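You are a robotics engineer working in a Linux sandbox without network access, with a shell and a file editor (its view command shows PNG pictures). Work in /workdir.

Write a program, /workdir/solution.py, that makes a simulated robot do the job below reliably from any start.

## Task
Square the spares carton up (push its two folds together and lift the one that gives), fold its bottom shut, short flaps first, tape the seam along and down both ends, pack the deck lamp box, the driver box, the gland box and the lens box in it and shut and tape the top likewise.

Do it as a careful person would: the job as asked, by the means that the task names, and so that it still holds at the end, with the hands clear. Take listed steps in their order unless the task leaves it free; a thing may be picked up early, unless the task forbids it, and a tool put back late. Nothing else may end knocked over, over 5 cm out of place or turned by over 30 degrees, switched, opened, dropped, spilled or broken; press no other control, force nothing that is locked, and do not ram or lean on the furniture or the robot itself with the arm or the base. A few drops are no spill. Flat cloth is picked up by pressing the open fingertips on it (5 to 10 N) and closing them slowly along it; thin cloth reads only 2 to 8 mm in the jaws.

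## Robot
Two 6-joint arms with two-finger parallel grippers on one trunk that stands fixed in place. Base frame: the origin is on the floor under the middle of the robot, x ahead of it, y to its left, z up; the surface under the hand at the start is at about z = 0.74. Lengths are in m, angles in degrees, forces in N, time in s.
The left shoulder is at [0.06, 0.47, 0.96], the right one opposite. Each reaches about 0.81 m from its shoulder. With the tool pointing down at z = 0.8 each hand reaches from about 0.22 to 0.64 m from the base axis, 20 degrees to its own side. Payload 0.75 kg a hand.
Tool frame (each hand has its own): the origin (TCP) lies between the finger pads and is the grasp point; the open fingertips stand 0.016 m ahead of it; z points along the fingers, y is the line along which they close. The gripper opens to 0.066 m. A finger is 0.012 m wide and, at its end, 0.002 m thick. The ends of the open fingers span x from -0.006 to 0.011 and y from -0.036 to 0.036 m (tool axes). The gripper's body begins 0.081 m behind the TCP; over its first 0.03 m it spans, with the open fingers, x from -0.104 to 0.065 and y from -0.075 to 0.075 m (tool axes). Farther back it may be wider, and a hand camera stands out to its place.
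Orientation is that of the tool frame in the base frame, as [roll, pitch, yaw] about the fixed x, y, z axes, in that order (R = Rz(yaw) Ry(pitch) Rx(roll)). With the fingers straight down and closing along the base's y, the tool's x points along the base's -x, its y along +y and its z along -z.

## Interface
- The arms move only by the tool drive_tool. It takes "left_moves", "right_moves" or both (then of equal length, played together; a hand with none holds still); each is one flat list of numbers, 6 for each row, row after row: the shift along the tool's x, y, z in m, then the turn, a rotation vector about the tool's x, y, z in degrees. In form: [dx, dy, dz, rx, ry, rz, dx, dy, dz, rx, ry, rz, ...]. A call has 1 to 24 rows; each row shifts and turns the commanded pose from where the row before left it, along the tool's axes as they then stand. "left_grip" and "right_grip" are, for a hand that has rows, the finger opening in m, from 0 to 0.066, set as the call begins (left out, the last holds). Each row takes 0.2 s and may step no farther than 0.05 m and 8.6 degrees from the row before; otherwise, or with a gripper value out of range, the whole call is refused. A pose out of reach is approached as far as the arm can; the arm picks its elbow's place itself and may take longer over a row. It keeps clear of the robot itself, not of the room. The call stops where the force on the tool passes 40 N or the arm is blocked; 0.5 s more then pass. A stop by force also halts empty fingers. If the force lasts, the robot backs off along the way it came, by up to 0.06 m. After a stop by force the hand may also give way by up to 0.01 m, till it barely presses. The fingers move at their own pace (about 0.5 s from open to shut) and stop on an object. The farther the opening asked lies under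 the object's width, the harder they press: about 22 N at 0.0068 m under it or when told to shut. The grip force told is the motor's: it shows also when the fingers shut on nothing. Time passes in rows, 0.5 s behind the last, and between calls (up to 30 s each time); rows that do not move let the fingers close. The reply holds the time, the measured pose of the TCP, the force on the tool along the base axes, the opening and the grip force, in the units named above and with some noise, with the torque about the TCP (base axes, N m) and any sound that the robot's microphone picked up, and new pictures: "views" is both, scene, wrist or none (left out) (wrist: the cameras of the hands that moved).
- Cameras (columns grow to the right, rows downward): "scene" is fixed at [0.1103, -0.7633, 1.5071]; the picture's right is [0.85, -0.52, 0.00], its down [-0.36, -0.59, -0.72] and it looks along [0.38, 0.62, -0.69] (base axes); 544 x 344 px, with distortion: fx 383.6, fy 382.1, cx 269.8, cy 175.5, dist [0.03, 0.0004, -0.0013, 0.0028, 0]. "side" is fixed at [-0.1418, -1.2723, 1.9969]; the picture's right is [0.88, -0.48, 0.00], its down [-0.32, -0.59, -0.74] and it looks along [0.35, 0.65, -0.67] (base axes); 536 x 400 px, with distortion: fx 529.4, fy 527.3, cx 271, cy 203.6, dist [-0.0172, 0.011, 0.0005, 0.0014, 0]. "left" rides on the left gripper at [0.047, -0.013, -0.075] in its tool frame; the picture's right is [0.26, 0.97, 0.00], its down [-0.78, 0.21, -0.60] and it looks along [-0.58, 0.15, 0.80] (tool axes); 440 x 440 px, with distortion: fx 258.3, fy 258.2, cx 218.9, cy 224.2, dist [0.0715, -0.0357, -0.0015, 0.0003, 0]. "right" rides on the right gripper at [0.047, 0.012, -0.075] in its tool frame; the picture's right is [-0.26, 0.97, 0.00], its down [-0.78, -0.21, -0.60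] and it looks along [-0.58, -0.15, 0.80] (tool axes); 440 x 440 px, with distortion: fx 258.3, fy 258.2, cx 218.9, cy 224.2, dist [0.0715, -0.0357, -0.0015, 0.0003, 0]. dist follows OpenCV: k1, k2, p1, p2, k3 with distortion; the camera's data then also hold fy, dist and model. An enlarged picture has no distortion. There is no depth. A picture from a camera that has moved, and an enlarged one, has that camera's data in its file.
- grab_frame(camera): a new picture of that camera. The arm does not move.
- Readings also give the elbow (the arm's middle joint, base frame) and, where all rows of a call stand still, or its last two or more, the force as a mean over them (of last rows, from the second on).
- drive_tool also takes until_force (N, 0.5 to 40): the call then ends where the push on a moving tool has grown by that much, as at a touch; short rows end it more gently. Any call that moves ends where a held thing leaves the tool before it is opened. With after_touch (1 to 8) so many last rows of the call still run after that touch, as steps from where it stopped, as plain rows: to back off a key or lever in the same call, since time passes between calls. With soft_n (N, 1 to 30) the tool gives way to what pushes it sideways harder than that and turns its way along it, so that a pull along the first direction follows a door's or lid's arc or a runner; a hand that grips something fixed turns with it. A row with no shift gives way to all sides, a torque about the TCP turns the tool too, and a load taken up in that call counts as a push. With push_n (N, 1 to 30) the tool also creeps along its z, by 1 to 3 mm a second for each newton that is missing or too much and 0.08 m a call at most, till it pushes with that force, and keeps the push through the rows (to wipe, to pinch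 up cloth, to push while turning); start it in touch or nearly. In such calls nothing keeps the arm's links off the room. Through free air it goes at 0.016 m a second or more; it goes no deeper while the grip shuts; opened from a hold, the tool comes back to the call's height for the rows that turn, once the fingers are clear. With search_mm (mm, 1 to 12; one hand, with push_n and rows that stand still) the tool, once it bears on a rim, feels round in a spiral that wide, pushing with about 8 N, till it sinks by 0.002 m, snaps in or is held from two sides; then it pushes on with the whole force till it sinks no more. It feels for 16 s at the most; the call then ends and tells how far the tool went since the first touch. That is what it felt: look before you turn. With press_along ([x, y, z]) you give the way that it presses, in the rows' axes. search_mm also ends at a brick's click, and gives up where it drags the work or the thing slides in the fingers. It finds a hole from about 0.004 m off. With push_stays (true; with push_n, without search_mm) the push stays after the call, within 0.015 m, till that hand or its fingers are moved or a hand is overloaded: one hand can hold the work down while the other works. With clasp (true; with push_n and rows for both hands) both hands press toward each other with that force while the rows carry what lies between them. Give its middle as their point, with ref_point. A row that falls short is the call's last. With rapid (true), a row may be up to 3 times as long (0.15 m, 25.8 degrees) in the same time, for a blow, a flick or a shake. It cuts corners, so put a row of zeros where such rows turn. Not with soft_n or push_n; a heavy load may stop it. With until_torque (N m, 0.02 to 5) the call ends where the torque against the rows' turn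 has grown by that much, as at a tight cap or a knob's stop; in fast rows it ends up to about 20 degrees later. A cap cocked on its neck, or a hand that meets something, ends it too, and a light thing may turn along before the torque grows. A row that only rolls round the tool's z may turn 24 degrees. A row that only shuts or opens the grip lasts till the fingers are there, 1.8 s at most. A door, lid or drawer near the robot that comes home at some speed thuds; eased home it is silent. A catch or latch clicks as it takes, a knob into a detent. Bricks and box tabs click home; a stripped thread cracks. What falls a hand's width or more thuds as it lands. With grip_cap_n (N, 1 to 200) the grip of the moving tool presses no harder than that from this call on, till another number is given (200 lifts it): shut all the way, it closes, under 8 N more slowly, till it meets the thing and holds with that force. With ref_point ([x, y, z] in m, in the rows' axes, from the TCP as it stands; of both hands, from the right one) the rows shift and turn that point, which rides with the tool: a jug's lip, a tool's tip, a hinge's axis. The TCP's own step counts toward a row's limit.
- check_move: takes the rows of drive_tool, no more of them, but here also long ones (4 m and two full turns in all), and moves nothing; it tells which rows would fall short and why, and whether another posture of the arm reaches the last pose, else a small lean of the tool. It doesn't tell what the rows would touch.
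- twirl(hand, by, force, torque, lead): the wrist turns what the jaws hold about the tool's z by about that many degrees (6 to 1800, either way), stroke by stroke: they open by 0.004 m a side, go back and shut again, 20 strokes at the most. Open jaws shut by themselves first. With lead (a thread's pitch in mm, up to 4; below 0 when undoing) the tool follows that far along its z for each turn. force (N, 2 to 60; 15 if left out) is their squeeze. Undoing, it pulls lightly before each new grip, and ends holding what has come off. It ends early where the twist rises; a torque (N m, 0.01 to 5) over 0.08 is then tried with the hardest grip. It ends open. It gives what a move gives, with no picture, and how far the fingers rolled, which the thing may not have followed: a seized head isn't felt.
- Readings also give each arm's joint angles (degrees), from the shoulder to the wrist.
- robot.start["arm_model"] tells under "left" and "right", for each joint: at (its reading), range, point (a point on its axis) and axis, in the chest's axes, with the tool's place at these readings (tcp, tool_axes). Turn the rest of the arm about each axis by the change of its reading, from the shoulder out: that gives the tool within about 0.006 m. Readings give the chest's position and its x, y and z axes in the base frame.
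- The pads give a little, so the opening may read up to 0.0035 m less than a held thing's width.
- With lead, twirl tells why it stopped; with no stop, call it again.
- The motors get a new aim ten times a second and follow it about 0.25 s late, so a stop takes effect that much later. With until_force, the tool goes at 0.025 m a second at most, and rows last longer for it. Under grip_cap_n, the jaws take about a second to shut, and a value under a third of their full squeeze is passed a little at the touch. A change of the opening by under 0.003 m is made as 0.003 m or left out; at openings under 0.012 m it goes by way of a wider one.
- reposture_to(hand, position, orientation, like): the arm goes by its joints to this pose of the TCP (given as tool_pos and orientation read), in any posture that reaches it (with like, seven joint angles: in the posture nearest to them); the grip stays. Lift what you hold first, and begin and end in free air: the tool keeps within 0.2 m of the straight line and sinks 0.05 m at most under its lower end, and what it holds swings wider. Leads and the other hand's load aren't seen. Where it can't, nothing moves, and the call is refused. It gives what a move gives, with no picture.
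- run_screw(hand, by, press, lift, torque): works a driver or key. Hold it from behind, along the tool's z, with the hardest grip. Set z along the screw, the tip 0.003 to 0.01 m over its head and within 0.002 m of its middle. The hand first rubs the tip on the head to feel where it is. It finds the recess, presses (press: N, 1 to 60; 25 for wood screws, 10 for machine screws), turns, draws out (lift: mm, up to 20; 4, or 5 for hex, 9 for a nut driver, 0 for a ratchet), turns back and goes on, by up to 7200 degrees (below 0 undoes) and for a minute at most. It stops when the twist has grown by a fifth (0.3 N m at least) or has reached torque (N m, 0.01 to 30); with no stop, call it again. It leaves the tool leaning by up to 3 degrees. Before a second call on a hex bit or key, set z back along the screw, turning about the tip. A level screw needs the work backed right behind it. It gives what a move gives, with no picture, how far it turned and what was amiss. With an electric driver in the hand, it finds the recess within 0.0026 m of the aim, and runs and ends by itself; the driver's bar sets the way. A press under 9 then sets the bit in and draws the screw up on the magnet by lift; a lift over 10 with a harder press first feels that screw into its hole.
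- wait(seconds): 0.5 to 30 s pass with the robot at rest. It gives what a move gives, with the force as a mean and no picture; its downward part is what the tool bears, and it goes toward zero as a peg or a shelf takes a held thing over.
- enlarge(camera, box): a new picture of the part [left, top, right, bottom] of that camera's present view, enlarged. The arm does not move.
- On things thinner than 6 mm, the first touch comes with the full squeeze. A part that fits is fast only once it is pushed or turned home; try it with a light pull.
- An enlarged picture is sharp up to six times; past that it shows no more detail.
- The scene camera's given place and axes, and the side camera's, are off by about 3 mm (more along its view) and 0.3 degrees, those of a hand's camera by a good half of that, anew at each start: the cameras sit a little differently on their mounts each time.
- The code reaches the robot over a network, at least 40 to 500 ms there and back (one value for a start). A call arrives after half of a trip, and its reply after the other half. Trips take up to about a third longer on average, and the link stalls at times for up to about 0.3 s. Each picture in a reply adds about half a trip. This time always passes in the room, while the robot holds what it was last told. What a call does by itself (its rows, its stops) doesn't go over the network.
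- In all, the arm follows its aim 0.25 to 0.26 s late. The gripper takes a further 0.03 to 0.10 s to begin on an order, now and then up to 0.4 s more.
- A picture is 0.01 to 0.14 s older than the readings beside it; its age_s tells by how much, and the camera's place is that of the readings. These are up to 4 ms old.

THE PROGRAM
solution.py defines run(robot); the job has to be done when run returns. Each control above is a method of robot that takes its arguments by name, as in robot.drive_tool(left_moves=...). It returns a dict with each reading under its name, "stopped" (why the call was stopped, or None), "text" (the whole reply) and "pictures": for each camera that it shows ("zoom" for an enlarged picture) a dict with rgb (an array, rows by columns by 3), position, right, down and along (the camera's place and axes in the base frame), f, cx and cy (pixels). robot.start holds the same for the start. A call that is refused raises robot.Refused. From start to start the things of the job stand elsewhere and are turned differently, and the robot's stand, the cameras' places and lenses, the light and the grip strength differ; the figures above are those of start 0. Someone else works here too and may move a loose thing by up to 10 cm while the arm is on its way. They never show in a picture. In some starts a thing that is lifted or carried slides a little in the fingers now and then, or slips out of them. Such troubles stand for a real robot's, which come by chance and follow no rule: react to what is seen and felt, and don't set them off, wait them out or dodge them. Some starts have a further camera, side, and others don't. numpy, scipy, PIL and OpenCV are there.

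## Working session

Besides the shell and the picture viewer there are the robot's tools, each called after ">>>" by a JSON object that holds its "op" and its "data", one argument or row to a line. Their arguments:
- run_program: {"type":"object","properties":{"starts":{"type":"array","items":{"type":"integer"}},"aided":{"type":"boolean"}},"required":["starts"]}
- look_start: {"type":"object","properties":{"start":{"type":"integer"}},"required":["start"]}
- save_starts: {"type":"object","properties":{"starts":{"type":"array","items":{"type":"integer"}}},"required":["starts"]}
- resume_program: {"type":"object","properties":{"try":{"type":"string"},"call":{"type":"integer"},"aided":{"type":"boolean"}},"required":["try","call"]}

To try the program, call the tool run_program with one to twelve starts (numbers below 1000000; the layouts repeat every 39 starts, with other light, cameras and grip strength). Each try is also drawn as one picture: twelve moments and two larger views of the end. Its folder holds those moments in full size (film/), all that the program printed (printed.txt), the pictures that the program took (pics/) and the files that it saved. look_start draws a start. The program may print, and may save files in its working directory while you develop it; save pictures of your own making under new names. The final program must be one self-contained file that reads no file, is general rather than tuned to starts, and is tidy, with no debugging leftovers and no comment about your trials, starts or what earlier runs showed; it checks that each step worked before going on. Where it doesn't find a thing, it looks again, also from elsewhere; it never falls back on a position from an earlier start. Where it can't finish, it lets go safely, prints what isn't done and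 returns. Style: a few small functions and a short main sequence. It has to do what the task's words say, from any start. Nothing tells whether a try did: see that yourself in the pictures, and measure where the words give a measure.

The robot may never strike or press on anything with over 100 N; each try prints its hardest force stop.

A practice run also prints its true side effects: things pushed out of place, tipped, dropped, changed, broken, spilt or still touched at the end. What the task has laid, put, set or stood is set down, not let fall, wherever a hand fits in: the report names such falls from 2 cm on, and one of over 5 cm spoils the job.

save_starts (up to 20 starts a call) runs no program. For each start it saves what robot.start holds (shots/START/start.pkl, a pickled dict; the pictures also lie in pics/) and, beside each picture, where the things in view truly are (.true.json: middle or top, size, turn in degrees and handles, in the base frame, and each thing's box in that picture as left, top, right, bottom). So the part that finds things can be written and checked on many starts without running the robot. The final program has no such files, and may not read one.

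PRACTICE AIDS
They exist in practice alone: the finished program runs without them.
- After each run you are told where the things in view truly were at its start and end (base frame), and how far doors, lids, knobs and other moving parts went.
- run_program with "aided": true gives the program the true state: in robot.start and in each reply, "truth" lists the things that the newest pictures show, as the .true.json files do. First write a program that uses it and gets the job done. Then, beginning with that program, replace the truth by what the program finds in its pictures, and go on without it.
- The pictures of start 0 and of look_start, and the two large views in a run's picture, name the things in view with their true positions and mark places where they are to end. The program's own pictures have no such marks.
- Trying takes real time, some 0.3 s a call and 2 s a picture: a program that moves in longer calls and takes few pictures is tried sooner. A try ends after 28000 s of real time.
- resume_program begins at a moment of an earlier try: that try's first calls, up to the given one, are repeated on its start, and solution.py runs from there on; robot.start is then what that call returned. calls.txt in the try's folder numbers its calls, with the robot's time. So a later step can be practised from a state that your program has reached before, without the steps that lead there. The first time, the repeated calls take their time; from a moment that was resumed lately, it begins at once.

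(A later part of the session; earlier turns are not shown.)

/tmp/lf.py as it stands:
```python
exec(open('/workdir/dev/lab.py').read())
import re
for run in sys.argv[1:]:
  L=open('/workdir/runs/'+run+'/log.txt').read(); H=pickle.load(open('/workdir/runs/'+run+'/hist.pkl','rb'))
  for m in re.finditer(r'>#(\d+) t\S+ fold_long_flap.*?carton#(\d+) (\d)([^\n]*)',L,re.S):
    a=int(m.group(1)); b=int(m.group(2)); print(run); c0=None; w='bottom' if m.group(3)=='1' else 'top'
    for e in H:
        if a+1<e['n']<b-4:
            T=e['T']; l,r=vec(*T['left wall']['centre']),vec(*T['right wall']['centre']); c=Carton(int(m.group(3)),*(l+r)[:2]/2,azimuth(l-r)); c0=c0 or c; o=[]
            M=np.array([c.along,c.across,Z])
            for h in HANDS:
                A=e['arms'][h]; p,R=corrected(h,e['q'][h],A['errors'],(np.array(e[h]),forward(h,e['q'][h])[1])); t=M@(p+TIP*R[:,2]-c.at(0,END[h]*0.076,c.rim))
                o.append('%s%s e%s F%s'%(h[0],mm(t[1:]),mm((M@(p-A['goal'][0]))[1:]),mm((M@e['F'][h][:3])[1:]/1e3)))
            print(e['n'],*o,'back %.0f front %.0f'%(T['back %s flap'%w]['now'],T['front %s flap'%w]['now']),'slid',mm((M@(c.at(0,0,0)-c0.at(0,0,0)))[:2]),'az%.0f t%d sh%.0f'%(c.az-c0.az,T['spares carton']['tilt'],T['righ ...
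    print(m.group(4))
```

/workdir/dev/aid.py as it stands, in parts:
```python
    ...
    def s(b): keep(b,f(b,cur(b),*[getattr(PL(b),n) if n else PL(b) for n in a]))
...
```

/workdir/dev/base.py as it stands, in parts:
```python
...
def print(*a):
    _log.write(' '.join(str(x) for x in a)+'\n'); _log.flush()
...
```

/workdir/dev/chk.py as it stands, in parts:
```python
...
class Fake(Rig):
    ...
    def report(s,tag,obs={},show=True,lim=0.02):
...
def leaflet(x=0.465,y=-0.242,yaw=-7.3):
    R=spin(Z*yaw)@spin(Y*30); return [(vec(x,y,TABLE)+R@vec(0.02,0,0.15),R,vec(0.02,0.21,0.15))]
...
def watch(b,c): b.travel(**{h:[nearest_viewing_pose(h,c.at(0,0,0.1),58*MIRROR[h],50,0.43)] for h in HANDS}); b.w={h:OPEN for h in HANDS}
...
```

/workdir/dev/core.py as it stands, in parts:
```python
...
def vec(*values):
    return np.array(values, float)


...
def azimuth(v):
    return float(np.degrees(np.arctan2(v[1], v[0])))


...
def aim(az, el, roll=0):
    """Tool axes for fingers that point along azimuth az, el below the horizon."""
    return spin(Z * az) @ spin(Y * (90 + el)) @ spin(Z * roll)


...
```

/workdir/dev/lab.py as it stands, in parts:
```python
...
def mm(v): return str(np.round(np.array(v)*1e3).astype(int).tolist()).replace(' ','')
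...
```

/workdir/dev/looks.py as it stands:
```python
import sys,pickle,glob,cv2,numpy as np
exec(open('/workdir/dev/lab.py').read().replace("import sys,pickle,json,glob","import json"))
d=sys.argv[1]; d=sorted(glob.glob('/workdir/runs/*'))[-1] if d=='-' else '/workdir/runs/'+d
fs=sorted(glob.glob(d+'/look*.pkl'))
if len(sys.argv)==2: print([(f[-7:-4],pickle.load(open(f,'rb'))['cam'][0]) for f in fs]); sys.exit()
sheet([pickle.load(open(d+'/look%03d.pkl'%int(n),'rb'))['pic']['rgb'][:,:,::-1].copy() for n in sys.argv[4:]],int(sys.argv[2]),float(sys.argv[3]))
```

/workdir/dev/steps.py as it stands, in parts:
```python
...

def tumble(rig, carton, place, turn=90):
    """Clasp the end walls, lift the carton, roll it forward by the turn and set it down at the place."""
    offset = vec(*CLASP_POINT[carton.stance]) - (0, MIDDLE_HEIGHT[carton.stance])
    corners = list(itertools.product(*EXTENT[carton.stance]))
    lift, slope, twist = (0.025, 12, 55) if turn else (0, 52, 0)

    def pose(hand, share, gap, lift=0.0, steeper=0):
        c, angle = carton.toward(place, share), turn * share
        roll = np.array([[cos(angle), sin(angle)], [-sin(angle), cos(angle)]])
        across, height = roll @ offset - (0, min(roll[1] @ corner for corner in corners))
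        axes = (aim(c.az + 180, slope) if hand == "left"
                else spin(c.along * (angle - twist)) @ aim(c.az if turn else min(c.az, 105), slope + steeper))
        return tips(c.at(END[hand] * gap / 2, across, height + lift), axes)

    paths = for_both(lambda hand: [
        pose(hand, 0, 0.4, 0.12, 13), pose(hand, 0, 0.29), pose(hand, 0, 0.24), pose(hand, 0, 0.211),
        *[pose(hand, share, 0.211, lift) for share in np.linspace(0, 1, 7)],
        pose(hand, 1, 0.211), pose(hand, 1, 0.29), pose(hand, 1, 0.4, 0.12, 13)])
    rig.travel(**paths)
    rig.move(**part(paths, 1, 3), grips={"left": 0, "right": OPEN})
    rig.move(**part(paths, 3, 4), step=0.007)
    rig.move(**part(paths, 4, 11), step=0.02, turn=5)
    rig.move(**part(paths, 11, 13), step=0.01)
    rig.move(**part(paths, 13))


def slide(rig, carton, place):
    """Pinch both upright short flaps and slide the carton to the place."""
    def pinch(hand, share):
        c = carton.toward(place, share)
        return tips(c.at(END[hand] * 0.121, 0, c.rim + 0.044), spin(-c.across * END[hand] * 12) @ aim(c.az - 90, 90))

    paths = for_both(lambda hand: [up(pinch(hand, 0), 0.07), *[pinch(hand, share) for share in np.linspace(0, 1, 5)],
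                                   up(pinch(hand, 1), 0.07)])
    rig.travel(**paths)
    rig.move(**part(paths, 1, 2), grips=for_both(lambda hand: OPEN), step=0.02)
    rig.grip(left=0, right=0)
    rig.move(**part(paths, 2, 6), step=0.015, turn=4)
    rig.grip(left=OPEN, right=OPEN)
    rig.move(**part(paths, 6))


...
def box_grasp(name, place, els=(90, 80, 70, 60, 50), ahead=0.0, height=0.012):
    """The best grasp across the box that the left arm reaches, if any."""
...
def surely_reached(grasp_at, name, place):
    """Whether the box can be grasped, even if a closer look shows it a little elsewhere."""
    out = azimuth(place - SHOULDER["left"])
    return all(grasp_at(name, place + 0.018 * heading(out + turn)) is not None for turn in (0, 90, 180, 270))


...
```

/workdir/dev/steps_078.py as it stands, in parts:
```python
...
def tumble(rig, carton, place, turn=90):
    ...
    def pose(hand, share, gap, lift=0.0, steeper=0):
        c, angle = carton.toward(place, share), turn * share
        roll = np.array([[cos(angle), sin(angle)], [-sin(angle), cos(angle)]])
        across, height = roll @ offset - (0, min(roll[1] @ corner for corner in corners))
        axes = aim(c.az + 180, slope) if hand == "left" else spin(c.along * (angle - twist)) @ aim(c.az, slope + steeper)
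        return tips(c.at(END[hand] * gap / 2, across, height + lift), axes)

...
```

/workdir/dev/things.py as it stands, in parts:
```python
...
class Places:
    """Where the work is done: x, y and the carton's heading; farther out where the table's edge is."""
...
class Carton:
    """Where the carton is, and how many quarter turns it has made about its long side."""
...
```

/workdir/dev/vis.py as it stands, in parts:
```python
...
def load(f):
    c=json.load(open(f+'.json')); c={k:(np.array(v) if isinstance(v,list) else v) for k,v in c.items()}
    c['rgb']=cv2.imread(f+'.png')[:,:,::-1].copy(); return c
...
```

```bash
cd /workdir; ls runs | tail -8; python3 /tmp/lf.py 087_start149; cat runs/088*/log.txt | tail -30 | cut -c1-200
```

```text
082_start154
082_start155
083_start149
084_start149
085_start149
086_start149
087_start149
088_start149
087_start149
184 l[27,36] e[-1,2] F[0,2] r[-21,60] e[0,2] F[1,3] back 0 front 0 slid [0,0] az0 t90 sh90
185 l[14,34] e[1,0] F[2,-1] r[-2,58] e[-2,0] F[-5,-1] back 1 front 1 slid [0,0] az2 t90 sh87
186 l[8,35] e[2,1] F[1,1] r[4,58] e[-2,0] F[-7,-1] back 6 front 6 slid [-1,7] az2 t90 sh87
187 l[2,34] e[5,2] F[1,3] r[8,55] e[-3,-1] F[-10,-1] back 10 front 10 slid [-2,14] az3 t90 sh87
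188 l[2,34] e[11,2] F[7,1] r[16,51] e[-3,0] F[-11,2] back 10 front 18 slid [-3,18] az4 t90 sh87
189 l[2,34] e[18,2] F[8,0] r[18,51] e[-2,1] F[-5,5] back 11 front 20 slid [-3,18] az4 t90 sh87
190 l[1,37] e[21,5] F[8,2] r[18,50] e[-2,2] F[0,3] back 11 front 20 slid [-3,16] az4 t90 sh87
191 l[1,36] e[23,7] F[9,1] r[27,42] e[-2,2] F[-11,3] back 12 front 32 slid [-3,15] az4 t90 sh87
192 l[2,34] e[23,6] F[8,2] r[37,34] e[-2,3] F[-10,3] back 12 front 46 slid [-2,12] az4 t90 sh87
193 l[1,34] e[21,6] F[8,1] r[45,24] e[-1,3] F[-4,6] back 11 front 61 slid [-3,10] az4 t90 sh87
194 l[2,35] e[17,7] F[6,1] r[49,15] e[0,6] F[-2,7] back 11 front 72 slid [-2,8] az4 t90 sh87
195 l[2,33] e[11,5] F[3,0] r[52,2] e[1,6] F[0,7] back 10 front 85 slid [-3,5] az4 t90 sh88
196 l[3,33] e[6,4] F[2,2] r[52,1] e[1,5] F[5,4] back 9 front 88 slid [-4,5] az4 t90 sh87
197 l[6,33] e[4,3] F[0,1] r[52,3] e[2,6] F[4,3] back 7 front 85 slid [-4,5] az4 t90 sh87
198 l[7,33] e[4,3] F[0,1] r[52,3] e[1,6] F[3,2] back 5 front 85 slid [-4,4] az4 t89 sh87
199 l[8,36] e[2,2] F[0,-3] r[34,44] e[0,0] F[5,-1] back 2 front 48 slid [-3,7] az4 t88 sh87
 [386,-106] 125.6 [88 88  1 49] q0.92 err [2,4] 0.0 | fbf 48 lbf 92 rbf 93 rw 87
087_start149
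206 l[31,59] e[-1,1] F[1,2] r[-18,-10] e[0,1] F[1,3] back 2 front 48 slid [0,0] az0 t90 sh87
207 l[10,60] e[-1,2] F[1,0] r[-5,-11] e[-1,0] F[-5,-1] back 2 front 48 slid [0,0] az0 t90 sh87
208 l[5,60] e[4,3] F[3,0] r[-3,-11] e[-2,0] F[-6,0] back 4 front 48 slid [0,-1] az0 t90 sh87
209 l[2,59] e[7,4] F[4,1] r[-3,-11] e[-2,-1] F[-7,0] back 6 front 48 slid [0,-1] az0 t90 sh87
210 l[-12,58] e[12,6] F[4,1] r[-8,-11] e[-3,-1] F[-5,0] back 10 front 48 slid [4,4] az3 t83 sh87
211 l[-14,57] e[17,8] F[7,2] r[-10,-12] e[-4,-1] F[-10,-1] back 8 front 48 slid [1,6] az1 t79 sh87
212 l[-15,58] e[21,10] F[9,3] r[-10,-12] e[-5,-2] F[-12,2] back 9 front 48 slid [3,6] az1 t79 sh87
213 l[-15,52] e[33,12] F[12,7] r[-10,-12] e[-7,-3] F[-16,2] back 14 front 48 slid [2,4] az1 t79 sh87
214 l[-28,59] e[30,20] F[9,5] r[-9,-11] e[-7,-3] F[-12,-1] back 27 front 48 slid [3,6] az1 t81 sh87
215 l[-48,59] e[12,20] F[3,4] r[-8,-10] e[-3,-3] F[-2,-2] back 43 front 48 slid [3,8] az2 t84 sh87
216 l[-50,38] e[9,10] F[4,6] r[-4,-8] e[0,1] F[4,-1] back 58 front 48 slid [4,5] az3 t88 sh87
217 l[-46,36] e[2,6] F[1,0] r[-4,-10] e[1,1] F[5,0] back 57 front 48 slid [4,2] az3 t90 sh88
218 l[-40,40] e[1,6] F[1,1] r[-5,-11] e[1,1] F[6,-1] back 51 front 48 slid [4,2] az3 t90 sh88
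219 l[-39,37] e[2,10] F[1,6] r[-3,-11] e[0,1] F[3,-2] back 53 front 48 slid [4,0] az3 t90 sh87
220 l[-45,27] e[0,13] F[1,8] r[-4,-10] e[-1,1] F[-4,-1] back 64 front 48 slid [4,0] az3 t90 sh87
221 l[-49,13] e[-2,13] F[-1,7] r[-3,-12] e[0,0] F[-4,1] back 80 front 48 slid [4,1] az3 t90 sh87
222 l[-49,2] e[-2,13] F[-1,9] r[-5,-11] e[-1,0] F[3,-3] back 90 front 48 slid [3,1] az3 t90 sh88
223 l[-49,2] e[-2,13] F[0,10] r[-6,-10] e[0,1] F[2,-2] back 90 front 48 slid [4,2] az3 t90 sh88
224 l[-30,43] e[1,-1] F[-1,-3] r[-4,-10] e[-1,1] F[4,-2] back 53 front 48 slid [3,0] az3 t90 sh87
 [384,-103] 128.5 [87 85 52 52] q0.92 err [2,5] 0.1 | bbf 53 fbf 48 lbf 92 rbf 93 rw 87
#235 L[323,97,1001] e[0,-1,0] F[4,-4,1] R[500,-279,1004] e[-2,0,1] F[-7,-2,-2]  | bbf 47 fbf 19 lbf 92 rbf 93 rw 87 c[0.342,-0.125,0.866] y-65 t90
#236 L[358,28,881] e[0,2,0] F[-4,4,0] w0 R[470,-208,885] e[1,1,5] F[6,2,-2]  | bbf 47 fbf 19 lbf 92 rbf 93 rw 87 c[0.342,-0.125,0.866] y-65 t90
#237 L[363,20,872] e[-2,7,-8] F[-8,18,0] w0 R[471,-209,881] e[8,-13,0] F[11,-10,-1]  | bbf 47 fbf 19 lbf 92 rbf 93 rw 87 c[0.338,-0.124,0.867] y-69 t90
#238 L[315,-1,869] e[0,8,-11] F[-2,9,-3] w0 R[443,-222,880] e[10,-15,-1] F[12,-12,0]  | bbf 47 fbf 19 lbf 92 rbf 93 rw 87 c[0.342,-0.128,0.869] y-66 t90
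#239 L[294,25,882] e[0,0,1] F[2,-5,-1] w0 R[453,-239,881] e[-1,1,0] F[-6,-1,0]  | bbf 47 fbf 19 lbf 92 rbf 93 rw 87 c[0.343,-0.124,0.866] y-65 t90
#240 L[264,72,999] e[-1,0,-1] F[0,1,-4] w0 R[481,-283,1005] e[0,1,2] F[-1,0,-3]  | bbf 47 fbf 19 lbf 92 rbf 93 rw 87 c[0.343,-0.124,0.866] y-65 t90
#241 L[247,93,1090] e[-1,1,0] F[-4,5,-3] w0 R[251,-305,1090] e[2,0,0] F[3,3,2]  | bbf 47 fbf 19 lbf 92 rbf 93 rw 87 c[0.343,-0.124,0.866] y-65 t90
#242 L[247,92,1090] e[-1,1,0] F[1,-2,1] R[249,-305,1090] e[0,0,0] F[4,2,1]  | bbf 47 fbf 19 lbf 92 rbf 93 rw 87 c[0.343,-0.124,0.866] y-65 t90
  carton#244 1 [415,-92] 115.7 [88 88 45 18] q0.84 err [1,3] 0.7 | bbf 47 fbf 19 lbf 92 rbf 93 rw 87
 >#244 t431 carry
#245 L[323,97,1002] e[0,0,1] F[4,-4,0] R[501,-278,1002] e[-2,0,0] F[-6,-1,-2]  | bbf 47 fbf 19 lbf 92 rbf 93 rw 87 c[0.343,-0.124,0.866] y-65 t90
#246 L[357,26,881] e[-2,1,0] F[-2,5,0] w0 R[471,-209,885] e[2,0,5] F[6,2,-1]  | bbf 47 fbf 19 lbf 92 rbf 93 rw 87 c[0.343,-0.124,0.866] y-65 t90
#247 L[362,19,872] e[-3,7,-9] F[-8,17,1] w0 R[472,-209,881] e[9,-13,0] F[11,-9,-2]  | bbf 47 fbf 19 lbf 92 rbf 93 rw 87 c[0.339,-0.124,0.867] y-69 t90
#248 L[315,-1,869] e[1,8,-11] F[-2,8,-3] w0 R[443,-221,880] e[11,-15,-1] F[12,-11,-1]  | bbf 47 fbf 19 lbf 92 rbf 93 rw 87 c[0.339,-0.129,0.869] y-65 t90
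#249 L[294,24,881] e[0,-1,1] F[3,-6,0] w0 R[453,-240,880] e[-1,0,-1] F[-5,-3,0]  | bbf 47 fbf 19 lbf 92 rbf 93 rw 87 c[0.34,-0.125,0.866] y-65 t90
#250 L[265,72,1000] e[0,0,-1] F[0,0,-3] w0 R[480,-284,1003] e[-1,0,1] F[-1,1,-4]  | bbf 47 fbf 19 lbf 92 rbf 93 rw 87 c[0.34,-0.125,0.866] y-65 t90
#251 L[248,93,1090] e[-1,1,-1] F[-4,5,-2] w0 R[251,-304,1091] e[3,1,1] F[3,3,3]  | bbf 47 fbf 19 lbf 92 rbf 93 rw 87 c[0.34,-0.125,0.866] y-65 t90
#252 L[248,92,1089] e[0,1,-1] F[2,-4,4] R[249,-304,1090] e[1,1,0] F[5,2,2]  | bbf 47 fbf 19 lbf 92 rbf 93 rw 87 c[0.34,-0.125,0.866] y-65 t90
  carton#254 1 [412,-92] 115.9 [88 88 45 18] q0.84 err [1,4] 0.6 | bbf 47 fbf 19 lbf 92 rbf 93 rw 87
 >#254 t447 carry
#255 L[321,97,1002] e[0,0,1] F[4,-5,1] R[498,-279,1003] e[-2,0,1] F[-6,-1,-2]  | bbf 47 fbf 19 lbf 92 rbf 93 rw 87 c[0.34,-0.125,0.866] y-65 t90
#256 L[355,27,881] e[0,2,0] F[-3,4,0] w0 R[468,-207,885] e[2,2,4] F[5,1,0]  | bbf 47 fbf 19 lbf 92 rbf 93 rw 87 c[0.34,-0.125,0.866] y-65 t90
#257 L[359,20,873] e[-2,8,-8] F[-9,18,1] w0 R[470,-208,881] e[9,-12,0] F[11,-10,-1]  | bbf 47 fbf 19 lbf 92 rbf 93 rw 87 c[0.336,-0.124,0.866] y-69 t90
#258 L[315,0,870] e[1,9,-11] F[-2,7,-2] w0 R[443,-221,879] e[10,-15,-1] F[12,-11,-1]  | bbf 47 fbf 19 lbf 92 rbf 93 rw 87 c[0.34,-0.129,0.869] y-66 t90
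#259 L[294,24,882] e[0,-1,1] F[4,-4,-1] w0 R[453,-239,881] e[-1,1,1] F[-6,-2,0]  | bbf 47 fbf 19 lbf 92 rbf 93 rw 87 c[0.341,-0.125,0.866] y-65 t90
#260 L[266,72,999] e[1,0,-1] F[0,0,-2] w0 R[480,-283,1003] e[-2,1,0] F[-1,0,-4]  | bbf 47 fbf 19 lbf 92 rbf 93 rw 87 c[0.341,-0.125,0.866] y-65 t90
#261 L[248,92,1090] e[0,1,0] F[-4,6,-3] w0 R[250,-305,1090] e[2,1,0] F[4,2,2]  | bbf 47 fbf 19 lbf 92 rbf 93 rw 87 c[0.341,-0.125,0.866] y-65 t90
#262 L[248,92,1090] e[0,1,0] F[1,-1,1] R[248,-305,1089] e[0,0,-1] F[4,1,2]  | bbf 47 fbf 19 lbf 92 rbf 93 rw 87 c[0.341,-0.125,0.866] y-65 t90
  carton#264 1 [413,-92] 115.5 [88 88 45 18] q0.83 err [1,4] 0.4 | bbf 47 fbf 19 lbf 92 rbf 93 rw 87
File "solution.py", line 1921, in t1 File "solution.py", line 1651, in fold_shut File "solution.py", line 1645, in bring <run_path>.Failed: the carton couldn't be slid into place 
```

```bash
cd /workdir/dev; cat > /tmp/c6.py <<'EOF'
exec(open('/workdir/dev/chk.py').read())
src=open('/workdir/dev/steps.py').read()
a=src.index('def tumble'); b_=src.index('def slide')
base=src[a:b_].replace('aim(c.az if turn else min(c.az, 105), slope + steeper)','aim(c.az, slope + steeper)')
for tw,sl in ((0,52),(-15,52),(15,52),(-20,45),(20,45),(0,62)):
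  exec(base.replace('(0, 52, 0)','(0, %d, %d)'%(sl,tw)))
  print('== twist',tw,'slope',sl)
  for e in (0.17,0.25,0.3):
    for st in (1,3):
      for d in ((-0.025,0,-8),(0.025,0.02,8)):
        P=Places(e); c=Carton(st,*P.taping+d); b=Fake(); watch(b,c); b.S=[]; b.notes=[]; b.k=0
        try: tumble(b,c,P.taping,0)
        except Failed as x: print('FAILED',x)
        b.S=[s for s in b.S if s[3]>1]
        r=b.report('',{**({'leaf':leaflet()} if e<0.19 else {})},show=False)
        print(e,st,d,{k:round(v[0]*1e3) for k,v in r.items() if v[0]<0.012})
EOF
python3 /tmp/c6.py
```

```text
== twist 0 slope 52
0.17 1 (-0.025, 0, -8) {}
0.17 1 (0.025, 0.02, 8) {}
0.17 3 (-0.025, 0, -8) {}
0.17 3 (0.025, 0.02, 8) {}
0.25 1 (-0.025, 0, -8) {}
0.25 1 (0.025, 0.02, 8) {}
0.25 3 (-0.025, 0, -8) {}
0.25 3 (0.025, 0.02, 8) {}
0.3 1 (-0.025, 0, -8) {}
0.3 1 (0.025, 0.02, 8) {}
0.3 3 (-0.025, 0, -8) {}
0.3 3 (0.025, 0.02, 8) {}
== twist -15 slope 52
0.17 1 (-0.025, 0, -8) {}
0.17 1 (0.025, 0.02, 8) {}
0.17 3 (-0.025, 0, -8) {}
0.17 3 (0.025, 0.02, 8) {'Rhand-leaf': 6}
0.25 1 (-0.025, 0, -8) {}
0.25 1 (0.025, 0.02, 8) {}
0.25 3 (-0.025, 0, -8) {}
0.25 3 (0.025, 0.02, 8) {}
0.3 1 (-0.025, 0, -8) {}
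FAILED a place is out of the right arm's reach
0.3 1 (0.025, 0.02, 8) {}
0.3 3 (-0.025, 0, -8) {}
FAILED a place is out of the right arm's reach
0.3 3 (0.025, 0.02, 8) {}
== twist 15 slope 52
0.17 1 (-0.025, 0, -8) {}
0.17 1 (0.025, 0.02, 8) {}
0.17 3 (-0.025, 0, -8) {}
0.17 3 (0.025, 0.02, 8) {}
0.25 1 (-0.025, 0, -8) {}
0.25 1 (0.025, 0.02, 8) {}
0.25 3 (-0.025, 0, -8) {}
0.25 3 (0.025, 0.02, 8) {}
0.3 1 (-0.025, 0, -8) {}
0.3 1 (0.025, 0.02, 8) {}
0.3 3 (-0.025, 0, -8) {}
0.3 3 (0.025, 0.02, 8) {}
== twist -20 slope 45
0.17 1 (-0.025, 0, -8) {}
0.17 1 (0.025, 0.02, 8) {'Rhand-leaf': 8}
0.17 3 (-0.025, 0, -8) {'l joint': -69}
0.17 3 (0.025, 0.02, 8) {'Rhand-leaf': -14}
0.25 1 (-0.025, 0, -8) {}
FAILED a place is out of the right arm's reach
0.25 1 (0.025, 0.02, 8) {}
0.25 3 (-0.025, 0, -8) {}
0.25 3 (0.025, 0.02, 8) {'l joint': -60}
0.3 1 (-0.025, 0, -8) {'r joint': 6}
FAILED a place is out of the right arm's reach
0.3 1 (0.025, 0.02, 8) {}
0.3 3 (-0.025, 0, -8) {}
FAILED a place is out of the right arm's reach
0.3 3 (0.025, 0.02, 8) {}
== twist 20 slope 45
0.17 1 (-0.025, 0, -8) {}
0.17 1 (0.025, 0.02, 8) {}
0.17 3 (-0.025, 0, -8) {'l joint': -69}
0.17 3 (0.025, 0.02, 8) {'r joint': 10}
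0.25 1 (-0.025, 0, -8) {}
0.25 1 (0.025, 0.02, 8) {}
0.25 3 (-0.025, 0, -8) {'r joint': 11}
0.25 3 (0.025, 0.02, 8) {'l joint': -60}
0.3 1 (-0.025, 0, -8) {}
0.3 1 (0.025, 0.02, 8) {}
0.3 3 (-0.025, 0, -8) {}
0.3 3 (0.025, 0.02, 8) {}
== twist 0 slope 62
0.17 1 (-0.025, 0, -8) {}
0.17 1 (0.025, 0.02, 8) {}
0.17 3 (-0.025, 0, -8) {}
0.17 3 (0.025, 0.02, 8) {}
0.25 1 (-0.025, 0, -8) {}
0.25 1 (0.025, 0.02, 8) {}
0.25 3 (-0.025, 0, -8) {}
0.25 3 (0.025, 0.02, 8) {}
0.3 1 (-0.025, 0, -8) {}
0.3 1 (0.025, 0.02, 8) {}
0.3 3 (-0.025, 0, -8) {}
0.3 3 (0.025, 0.02, 8) {}
```

```bash
cd /workdir/dev; cat > /tmp/c6.py <<'EOF'
exec(open('/workdir/dev/chk.py').read())
src=open('/workdir/dev/steps.py').read()
a=src.index('def tumble'); b_=src.index('def slide')
base=src[a:b_].replace('aim(c.az if turn else min(c.az, 105), slope + steeper)','aim(c.az, slope + steeper)')
for tw,sl in ((0,52),(10,52),(10,58)):
  exec(base.replace('(0, 52, 0)','(0, %d, %d)'%(sl,tw)))
  print('== twist',tw,'slope',sl)
  for e in (0.17,0.3):
    for st in (1,3):
      for d in ((-0.04,-0.03,-15),(-0.04,0.04,12),(0.045,0.03,15),(0.045,-0.03,15),(0.04,0.04,-15)):
        P=Places(e); c=Carton(st,*P.taping+d); b=Fake(); watch(b,c); b.S=[]; b.notes=[]; b.k=0
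        try: tumble(b,c,P.taping,0)
        except Failed as x: print('FAILED',x)
        b.S=[s for s in b.S if s[3]>1]
        r=b.report('',{**({'leaf':leaflet()} if e<0.19 else {})},show=False)
        o={k:round(v[0]*1e3) for k,v in r.items() if v[0]<0.012}
        if o: print(e,st,d,o)
EOF
python3 /tmp/c6.py
```

```text
== twist 0 slope 52
0.17 3 (-0.04, 0.04, 12) {'Ltip-platform': -5}
0.17 3 (0.045, 0.03, 15) {'Rtip-leaf': 1, 'Rhand-leaf': -2}
0.17 3 (0.045, -0.03, 15) {'Rtip-leaf': -5, 'Rhand-leaf': -9}
FAILED a place is out of the right arm's reach
FAILED a place is out of the right arm's reach
0.3 3 (-0.04, 0.04, 12) {'Ltip-platform': 8}
FAILED a place is out of the right arm's reach
FAILED a place is out of the right arm's reach
== twist 10 slope 52
0.17 3 (-0.04, 0.04, 12) {'Ltip-platform': -5}
0.17 3 (0.045, 0.03, 15) {'Rtip-leaf': 8, 'Rhand-leaf': 3}
0.17 3 (0.045, -0.03, 15) {'Rtip-leaf': 2, 'Rhand-leaf': -3}
FAILED a place is out of the right arm's reach
FAILED a place is out of the right arm's reach
0.3 3 (-0.04, 0.04, 12) {'Ltip-platform': 8}
FAILED a place is out of the right arm's reach
== twist 10 slope 58
0.17 3 (-0.04, 0.04, 12) {'Ltip-platform': -2}
0.17 3 (0.045, 0.03, 15) {'Rhand-leaf': 12}
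0.17 3 (0.045, -0.03, 15) {'Rtip-leaf': 6, 'Rhand-leaf': 5}
FAILED a place is out of the right arm's reach
```

```bash
cd /workdir; cat > /tmp/sw.py <<'EOF'
exec(open('/workdir/dev/lab.py').read())
run=sys.argv[1]; H=pickle.load(open('/workdir/runs/'+run+'/hist.pkl','rb'))
C=open('/workdir/runs/'+run+'/calls.txt').read().split('\n')
print(*C[:3],sep='\n')
rep=[int(l.split()[0].strip(':.')) for l in C if 'reposture' in l]
for a,b in zip(H,H[1:]):
    if b['n'] in rep and b['n']-a['n']==1 and b['arms']['right']['load'][0] and b['used']==['right']:
        print(b['n'],'dt %.1f'%(b['t']-a['t']),a['q']['right'].round(),b['q']['right'].round(),mm(a['right']),mm(b['right']))
EOF
python3 /tmp/sw.py 082_start146; grep -l "yellow\|bin" runs/082*/report* 2>/dev/null; ls runs/082_start146 | grep -v look | head -30
```

```text
1 1.7 s reposture_to
2 3.0 s reposture_to
3 4.8 s reposture_to
193 dt 2.8 [-26.  -9. 100.  -6.  93. 140.] [-12. -17. 112.  -3.  13.  66.] [319,-616,1063] [506,-568,1172]
194 dt 1.8 [-12. -17. 112.  -3.  13.  66.] [ -6. -21. 118.  -4. -27.  33.] [506,-568,1172] [492,-509,1288]
195 dt 1.7 [ -6. -21. 118.  -4. -27.  33.] [  1. -25. 125.  -3. -67.  -3.] [492,-509,1288] [389,-456,1375]
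197 dt 1.8 [  1. -25. 125.  -3. -67.  -3.] [  1. -15. 148. -29. -50.  56.] [388,-456,1375] [442,-386,1072]
234 dt 2.7 [ 90.  19.  93.  70. -67. -87.] [ 80. -25. 124.  -1. -18.  -5.] [238,54,1146] [134,-55,1238]
235 dt 2.4 [ 80. -25. 124.  -1. -18.  -5.] [  1. -26. 125.  -4. -19.  -3.] [134,-55,1238] [475,-461,1240]
236 dt 2.2 [  1. -26. 125.  -4. -19.  -3.] [ -6. -21. 119.  -1.   9.  29.] [475,-461,1240] [493,-518,1167]
237 dt 1.4 [ -6. -21. 119.  -1.   9.  29.] [-13. -18. 113.  -4.  37.  67.] [493,-518,1167] [460,-570,1104]
238 dt 2.1 [-13. -18. 113.  -4.  37.  67.] [-26.  -9. 101.  -7.  94. 139.] [460,-570,1104] [313,-619,1060]
402 dt 2.9 [-26.  -9. 100.  -6.  93. 140.] [-12. -17. 112.  -2.  13.  66.] [319,-616,1064] [506,-568,1172]
403 dt 1.8 [-12. -17. 112.  -2.  13.  66.] [ -6. -21. 118.  -3. -27.  33.] [506,-568,1172] [492,-509,1288]
404 dt 1.6 [ -6. -21. 118.  -3. -27.  33.] [  1. -25. 125.  -3. -67.  -3.] [492,-509,1288] [389,-457,1376]
406 dt 1.7 [  1. -25. 125.  -3. -67.  -3.] [  1.  -0. 155. -22. -70.  45.] [388,-457,1375] [430,-394,1000]
444 dt 2.6 [ 89.  26.  95.  71. -72. -79.] [ 79. -25. 124.  -0. -19.  -6.] [248,55,1072] [136,-56,1239]
445 dt 2.4 [ 79. -25. 124.  -0. -19.  -6.] [  1. -26. 125.  -4. -19.  -3.] [136,-56,1239] [475,-460,1240]
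446 dt 1.6 [  1. -26. 125.  -4. -19.  -3.] [ -6. -21. 119.  -1.   9.  29.] [475,-460,1240] [493,-518,1167]
447 dt 2.0 [ -6. -21. 119.  -1.   9.  29.] [-13. -18. 112.  -4.  37.  67.] [493,-518,1167] [460,-571,1103]
448 dt 2.0 [-13. -18. 112.  -4.  37.  67.] [-26.  -9. 101.  -6.  94. 140.] [460,-571,1103] [312,-620,1060]
calls.txt
film
film.png
hist.pkl
log.txt
pics
printed.txt
roller205.pkl
roller207.pkl
roller217.pkl
roller219.pkl
roller414.pkl
roller416.pkl
roller426.pkl
roller428.pkl
solution.py
```

```bash
cd /workdir; grep -n "" runs/082_start151/log.txt | sed -n 1,75p | cut -c1-200
```

```text
1:== s_cal after call 0 t 0.0
2:  flat [483,-166] err [-2,1] -0.0
3:== s_park after call 31 t 47.6
4:  edge 0.200
5:  box#35 glan  [512,131] 106 q0.96 err [-3,2] 1 t0
6:  box#35 deck  [267,19] 155 q0.98 err [-2,4] -1 t0
7:  box#35 driv  [296,189] 68 q0.99 err [-2,2] -0 t0
8:  box#35 lens  [623,74] 158 q0.98 err [-8,5] 1 t0
9: >#35 t53 park driver box
10:  box#37 driv hover [295,189] 68 q0.99 err [-3,2] -0 t0
11: >#44 t68 park gland box
12:  box#46 glan hover [513,130] 105 q0.98 err [-2,1] 0 t0
13: >#53 t81 park lens box
14:  box#55 lens hover [628,71] 157 q0.98 err [-3,2] 0 t0
15: >#62 t96 park deck lamp box
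16:  box#64 deck hover [265,16] 156 q0.98 err [-4,1] 0 t0
17:  box#66 deck hover [267,15] 156 q0.98 err [-2,0] 0 t0
18:  box#68 deck hover [265,16] 156 q0.98 err [-4,1] 0 t0
19:  CLEAR a thing is no longer where it was seen
20:  box#74 glan  [364,287] 89 q0.98 err [-4,2] -1 t0
21:  box#74 deck  [267,19] 156 q0.98 err [-2,4] -0 t0
22:  box#74 driv  [285,287] 90 q0.98 err [-4,3] -0 t0
23:  box#74 lens  NONE [0.447, 0.285, 0.753]
24:  box#76 lens  [442,289] 89 q0.88 err [-5,4] -1 t0
25: >#76 t122 park deck lamp box
26:  box#78 deck hover [266,16] 156 q0.98 err [-3,1] 0 t0
27:  box#80 deck hover [267,16] 156 q0.98 err [-2,1] 0 t0
28:  box#82 deck hover [266,16] 156 q0.98 err [-3,1] 0 t0
29:  CLEAR a thing is no longer where it was seen
30:  box#87 glan  [364,287] 89 q0.96 err [-4,2] -1 t0
31:  box#87 deck  [267,20] 156 q0.98 err [-2,5] -0 t0
32:  box#87 driv  [285,287] 90 q0.99 err [-4,3] -0 t0
33:  box#87 lens  NONE [0.447, 0.285, 0.753]
34:  box#89 lens  [442,289] 90 q0.88 err [-5,4] -0 t0
35: >#89 t146 park deck lamp box
36:  box#91 deck hover [266,16] 156 q0.98 err [-3,1] 0 t0
37:  box#93 deck hover [267,15] 156 q0.98 err [-2,0] 0 t0
38:  box#95 deck hover [265,16] 156 q0.98 err [-4,1] 0 t0
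39:  CLEAR a thing is no longer where it was seen
40:  box#100 glan  [365,287] 89 q0.96 err [-3,2] -1 t0
41:  box#100 deck  [268,19] 155 q0.98 err [-1,4] -1 t0
42:  box#100 driv  [286,287] 90 q0.99 err [-3,3] -0 t0
43:  box#100 lens  NONE [0.447, 0.285, 0.753]
44:  box#102 lens  [442,289] 90 q0.96 err [-5,4] -0 t0
45: >#102 t169 park deck lamp box
46:  box#104 deck hover [266,16] 156 q0.98 err [-3,1] 0 t0
47:  box#106 deck hover [267,15] 156 q0.98 err [-2,0] 0 t0
48:  box#108 deck hover [265,16] 156 q0.98 err [-4,1] 0 t0
49:  CLEAR a thing is no longer where it was seen
50:  box#113 glan  [365,287] 89 q0.97 err [-3,2] -1 t0
51:  box#113 deck  [267,20] 156 q0.98 err [-2,5] -0 t0
52:  box#113 driv  [286,287] 90 q0.98 err [-3,3] -0 t0
53:  box#113 lens  NONE [0.447, 0.285, 0.753]
54:  box#115 lens  [442,289] 90 q0.87 err [-5,4] -0 t0
55: >#115 t193 park deck lamp box
56:  box#117 deck hover [265,17] 156 q0.98 err [-4,2] 0 t0
57:  box#119 deck hover [267,15] 156 q0.98 err [-2,0] 0 t0
58:  box#121 deck hover [265,16] 156 q0.98 err [-4,1] 0 t0
59:  CLEAR a thing is no longer where it was seen
60:  box#126 glan  [364,287] 89 q0.98 err [-4,2] -1 t0
61:  box#126 deck  [267,19] 155 q0.98 err [-2,4] -1 t0
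62:  box#126 driv  [285,287] 90 q0.99 err [-4,3] -0 t0
63:  box#126 lens  NONE [0.447, 0.285, 0.753]
64:  box#128 lens  [442,289] 90 q0.89 err [-5,4] -0 t0
65: >#128 t217 park deck lamp box
66:  box#130 deck hover [266,16] 156 q0.98 err [-3,1] 0 t0
67:  box#132 deck hover [267,15] 156 q0.98 err [-2,0] 0 t0
68:  box#134 deck hover [265,16] 156 q0.98 err [-4,1] 0 t0
69:  CLEAR a thing is no longer where it was seen
70:  box#139 glan  [364,287] 89 q0.97 err [-4,2] -1 t0
71:  box#139 deck  [267,19] 155 q0.98 err [-2,4] -1 t0
72:  box#139 driv  [285,287] 90 q0.99 err [-4,3] -0 t0
73:  box#139 lens  NONE [0.447, 0.285, 0.753]
74:  box#141 lens  [442,290] 90 q0.95 err [-5,5] -0 t0
75: >#141 t244 park deck lamp box
```

```bash
cd /workdir; cat > /tmp/c7.py <<'EOF'
exec(open('/workdir/dev/chk.py').read())
for p in ((0.267,0.019,155),(0.265,0.016,156),(0.267,0.015,156),(0.266,0.016,156)):
    g=box_grasp('deck lamp box',vec(*p)); z=g[1][:,2]
    print(p,mm(g[0]),'el%.0f'%np.degrees(np.arcsin(-z[2])),'az%.0f'%azimuth(-g[1][:,0]),surely_reached(box_grasp,'deck lamp box',vec(*p)))
EOF
python3 /tmp/c7.py; python3 dev/looks.py 082_start151 2 1.5 74 76
```

```text
(0.267, 0.019, 155) [267,19,768] el90 az-25 True
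(0.265, 0.016, 156) [265,16,768] el90 az156 True
(0.267, 0.015, 156) [267,15,768] el90 az-24 True
(0.266, 0.016, 156) [266,16,768] el90 az156 True
```

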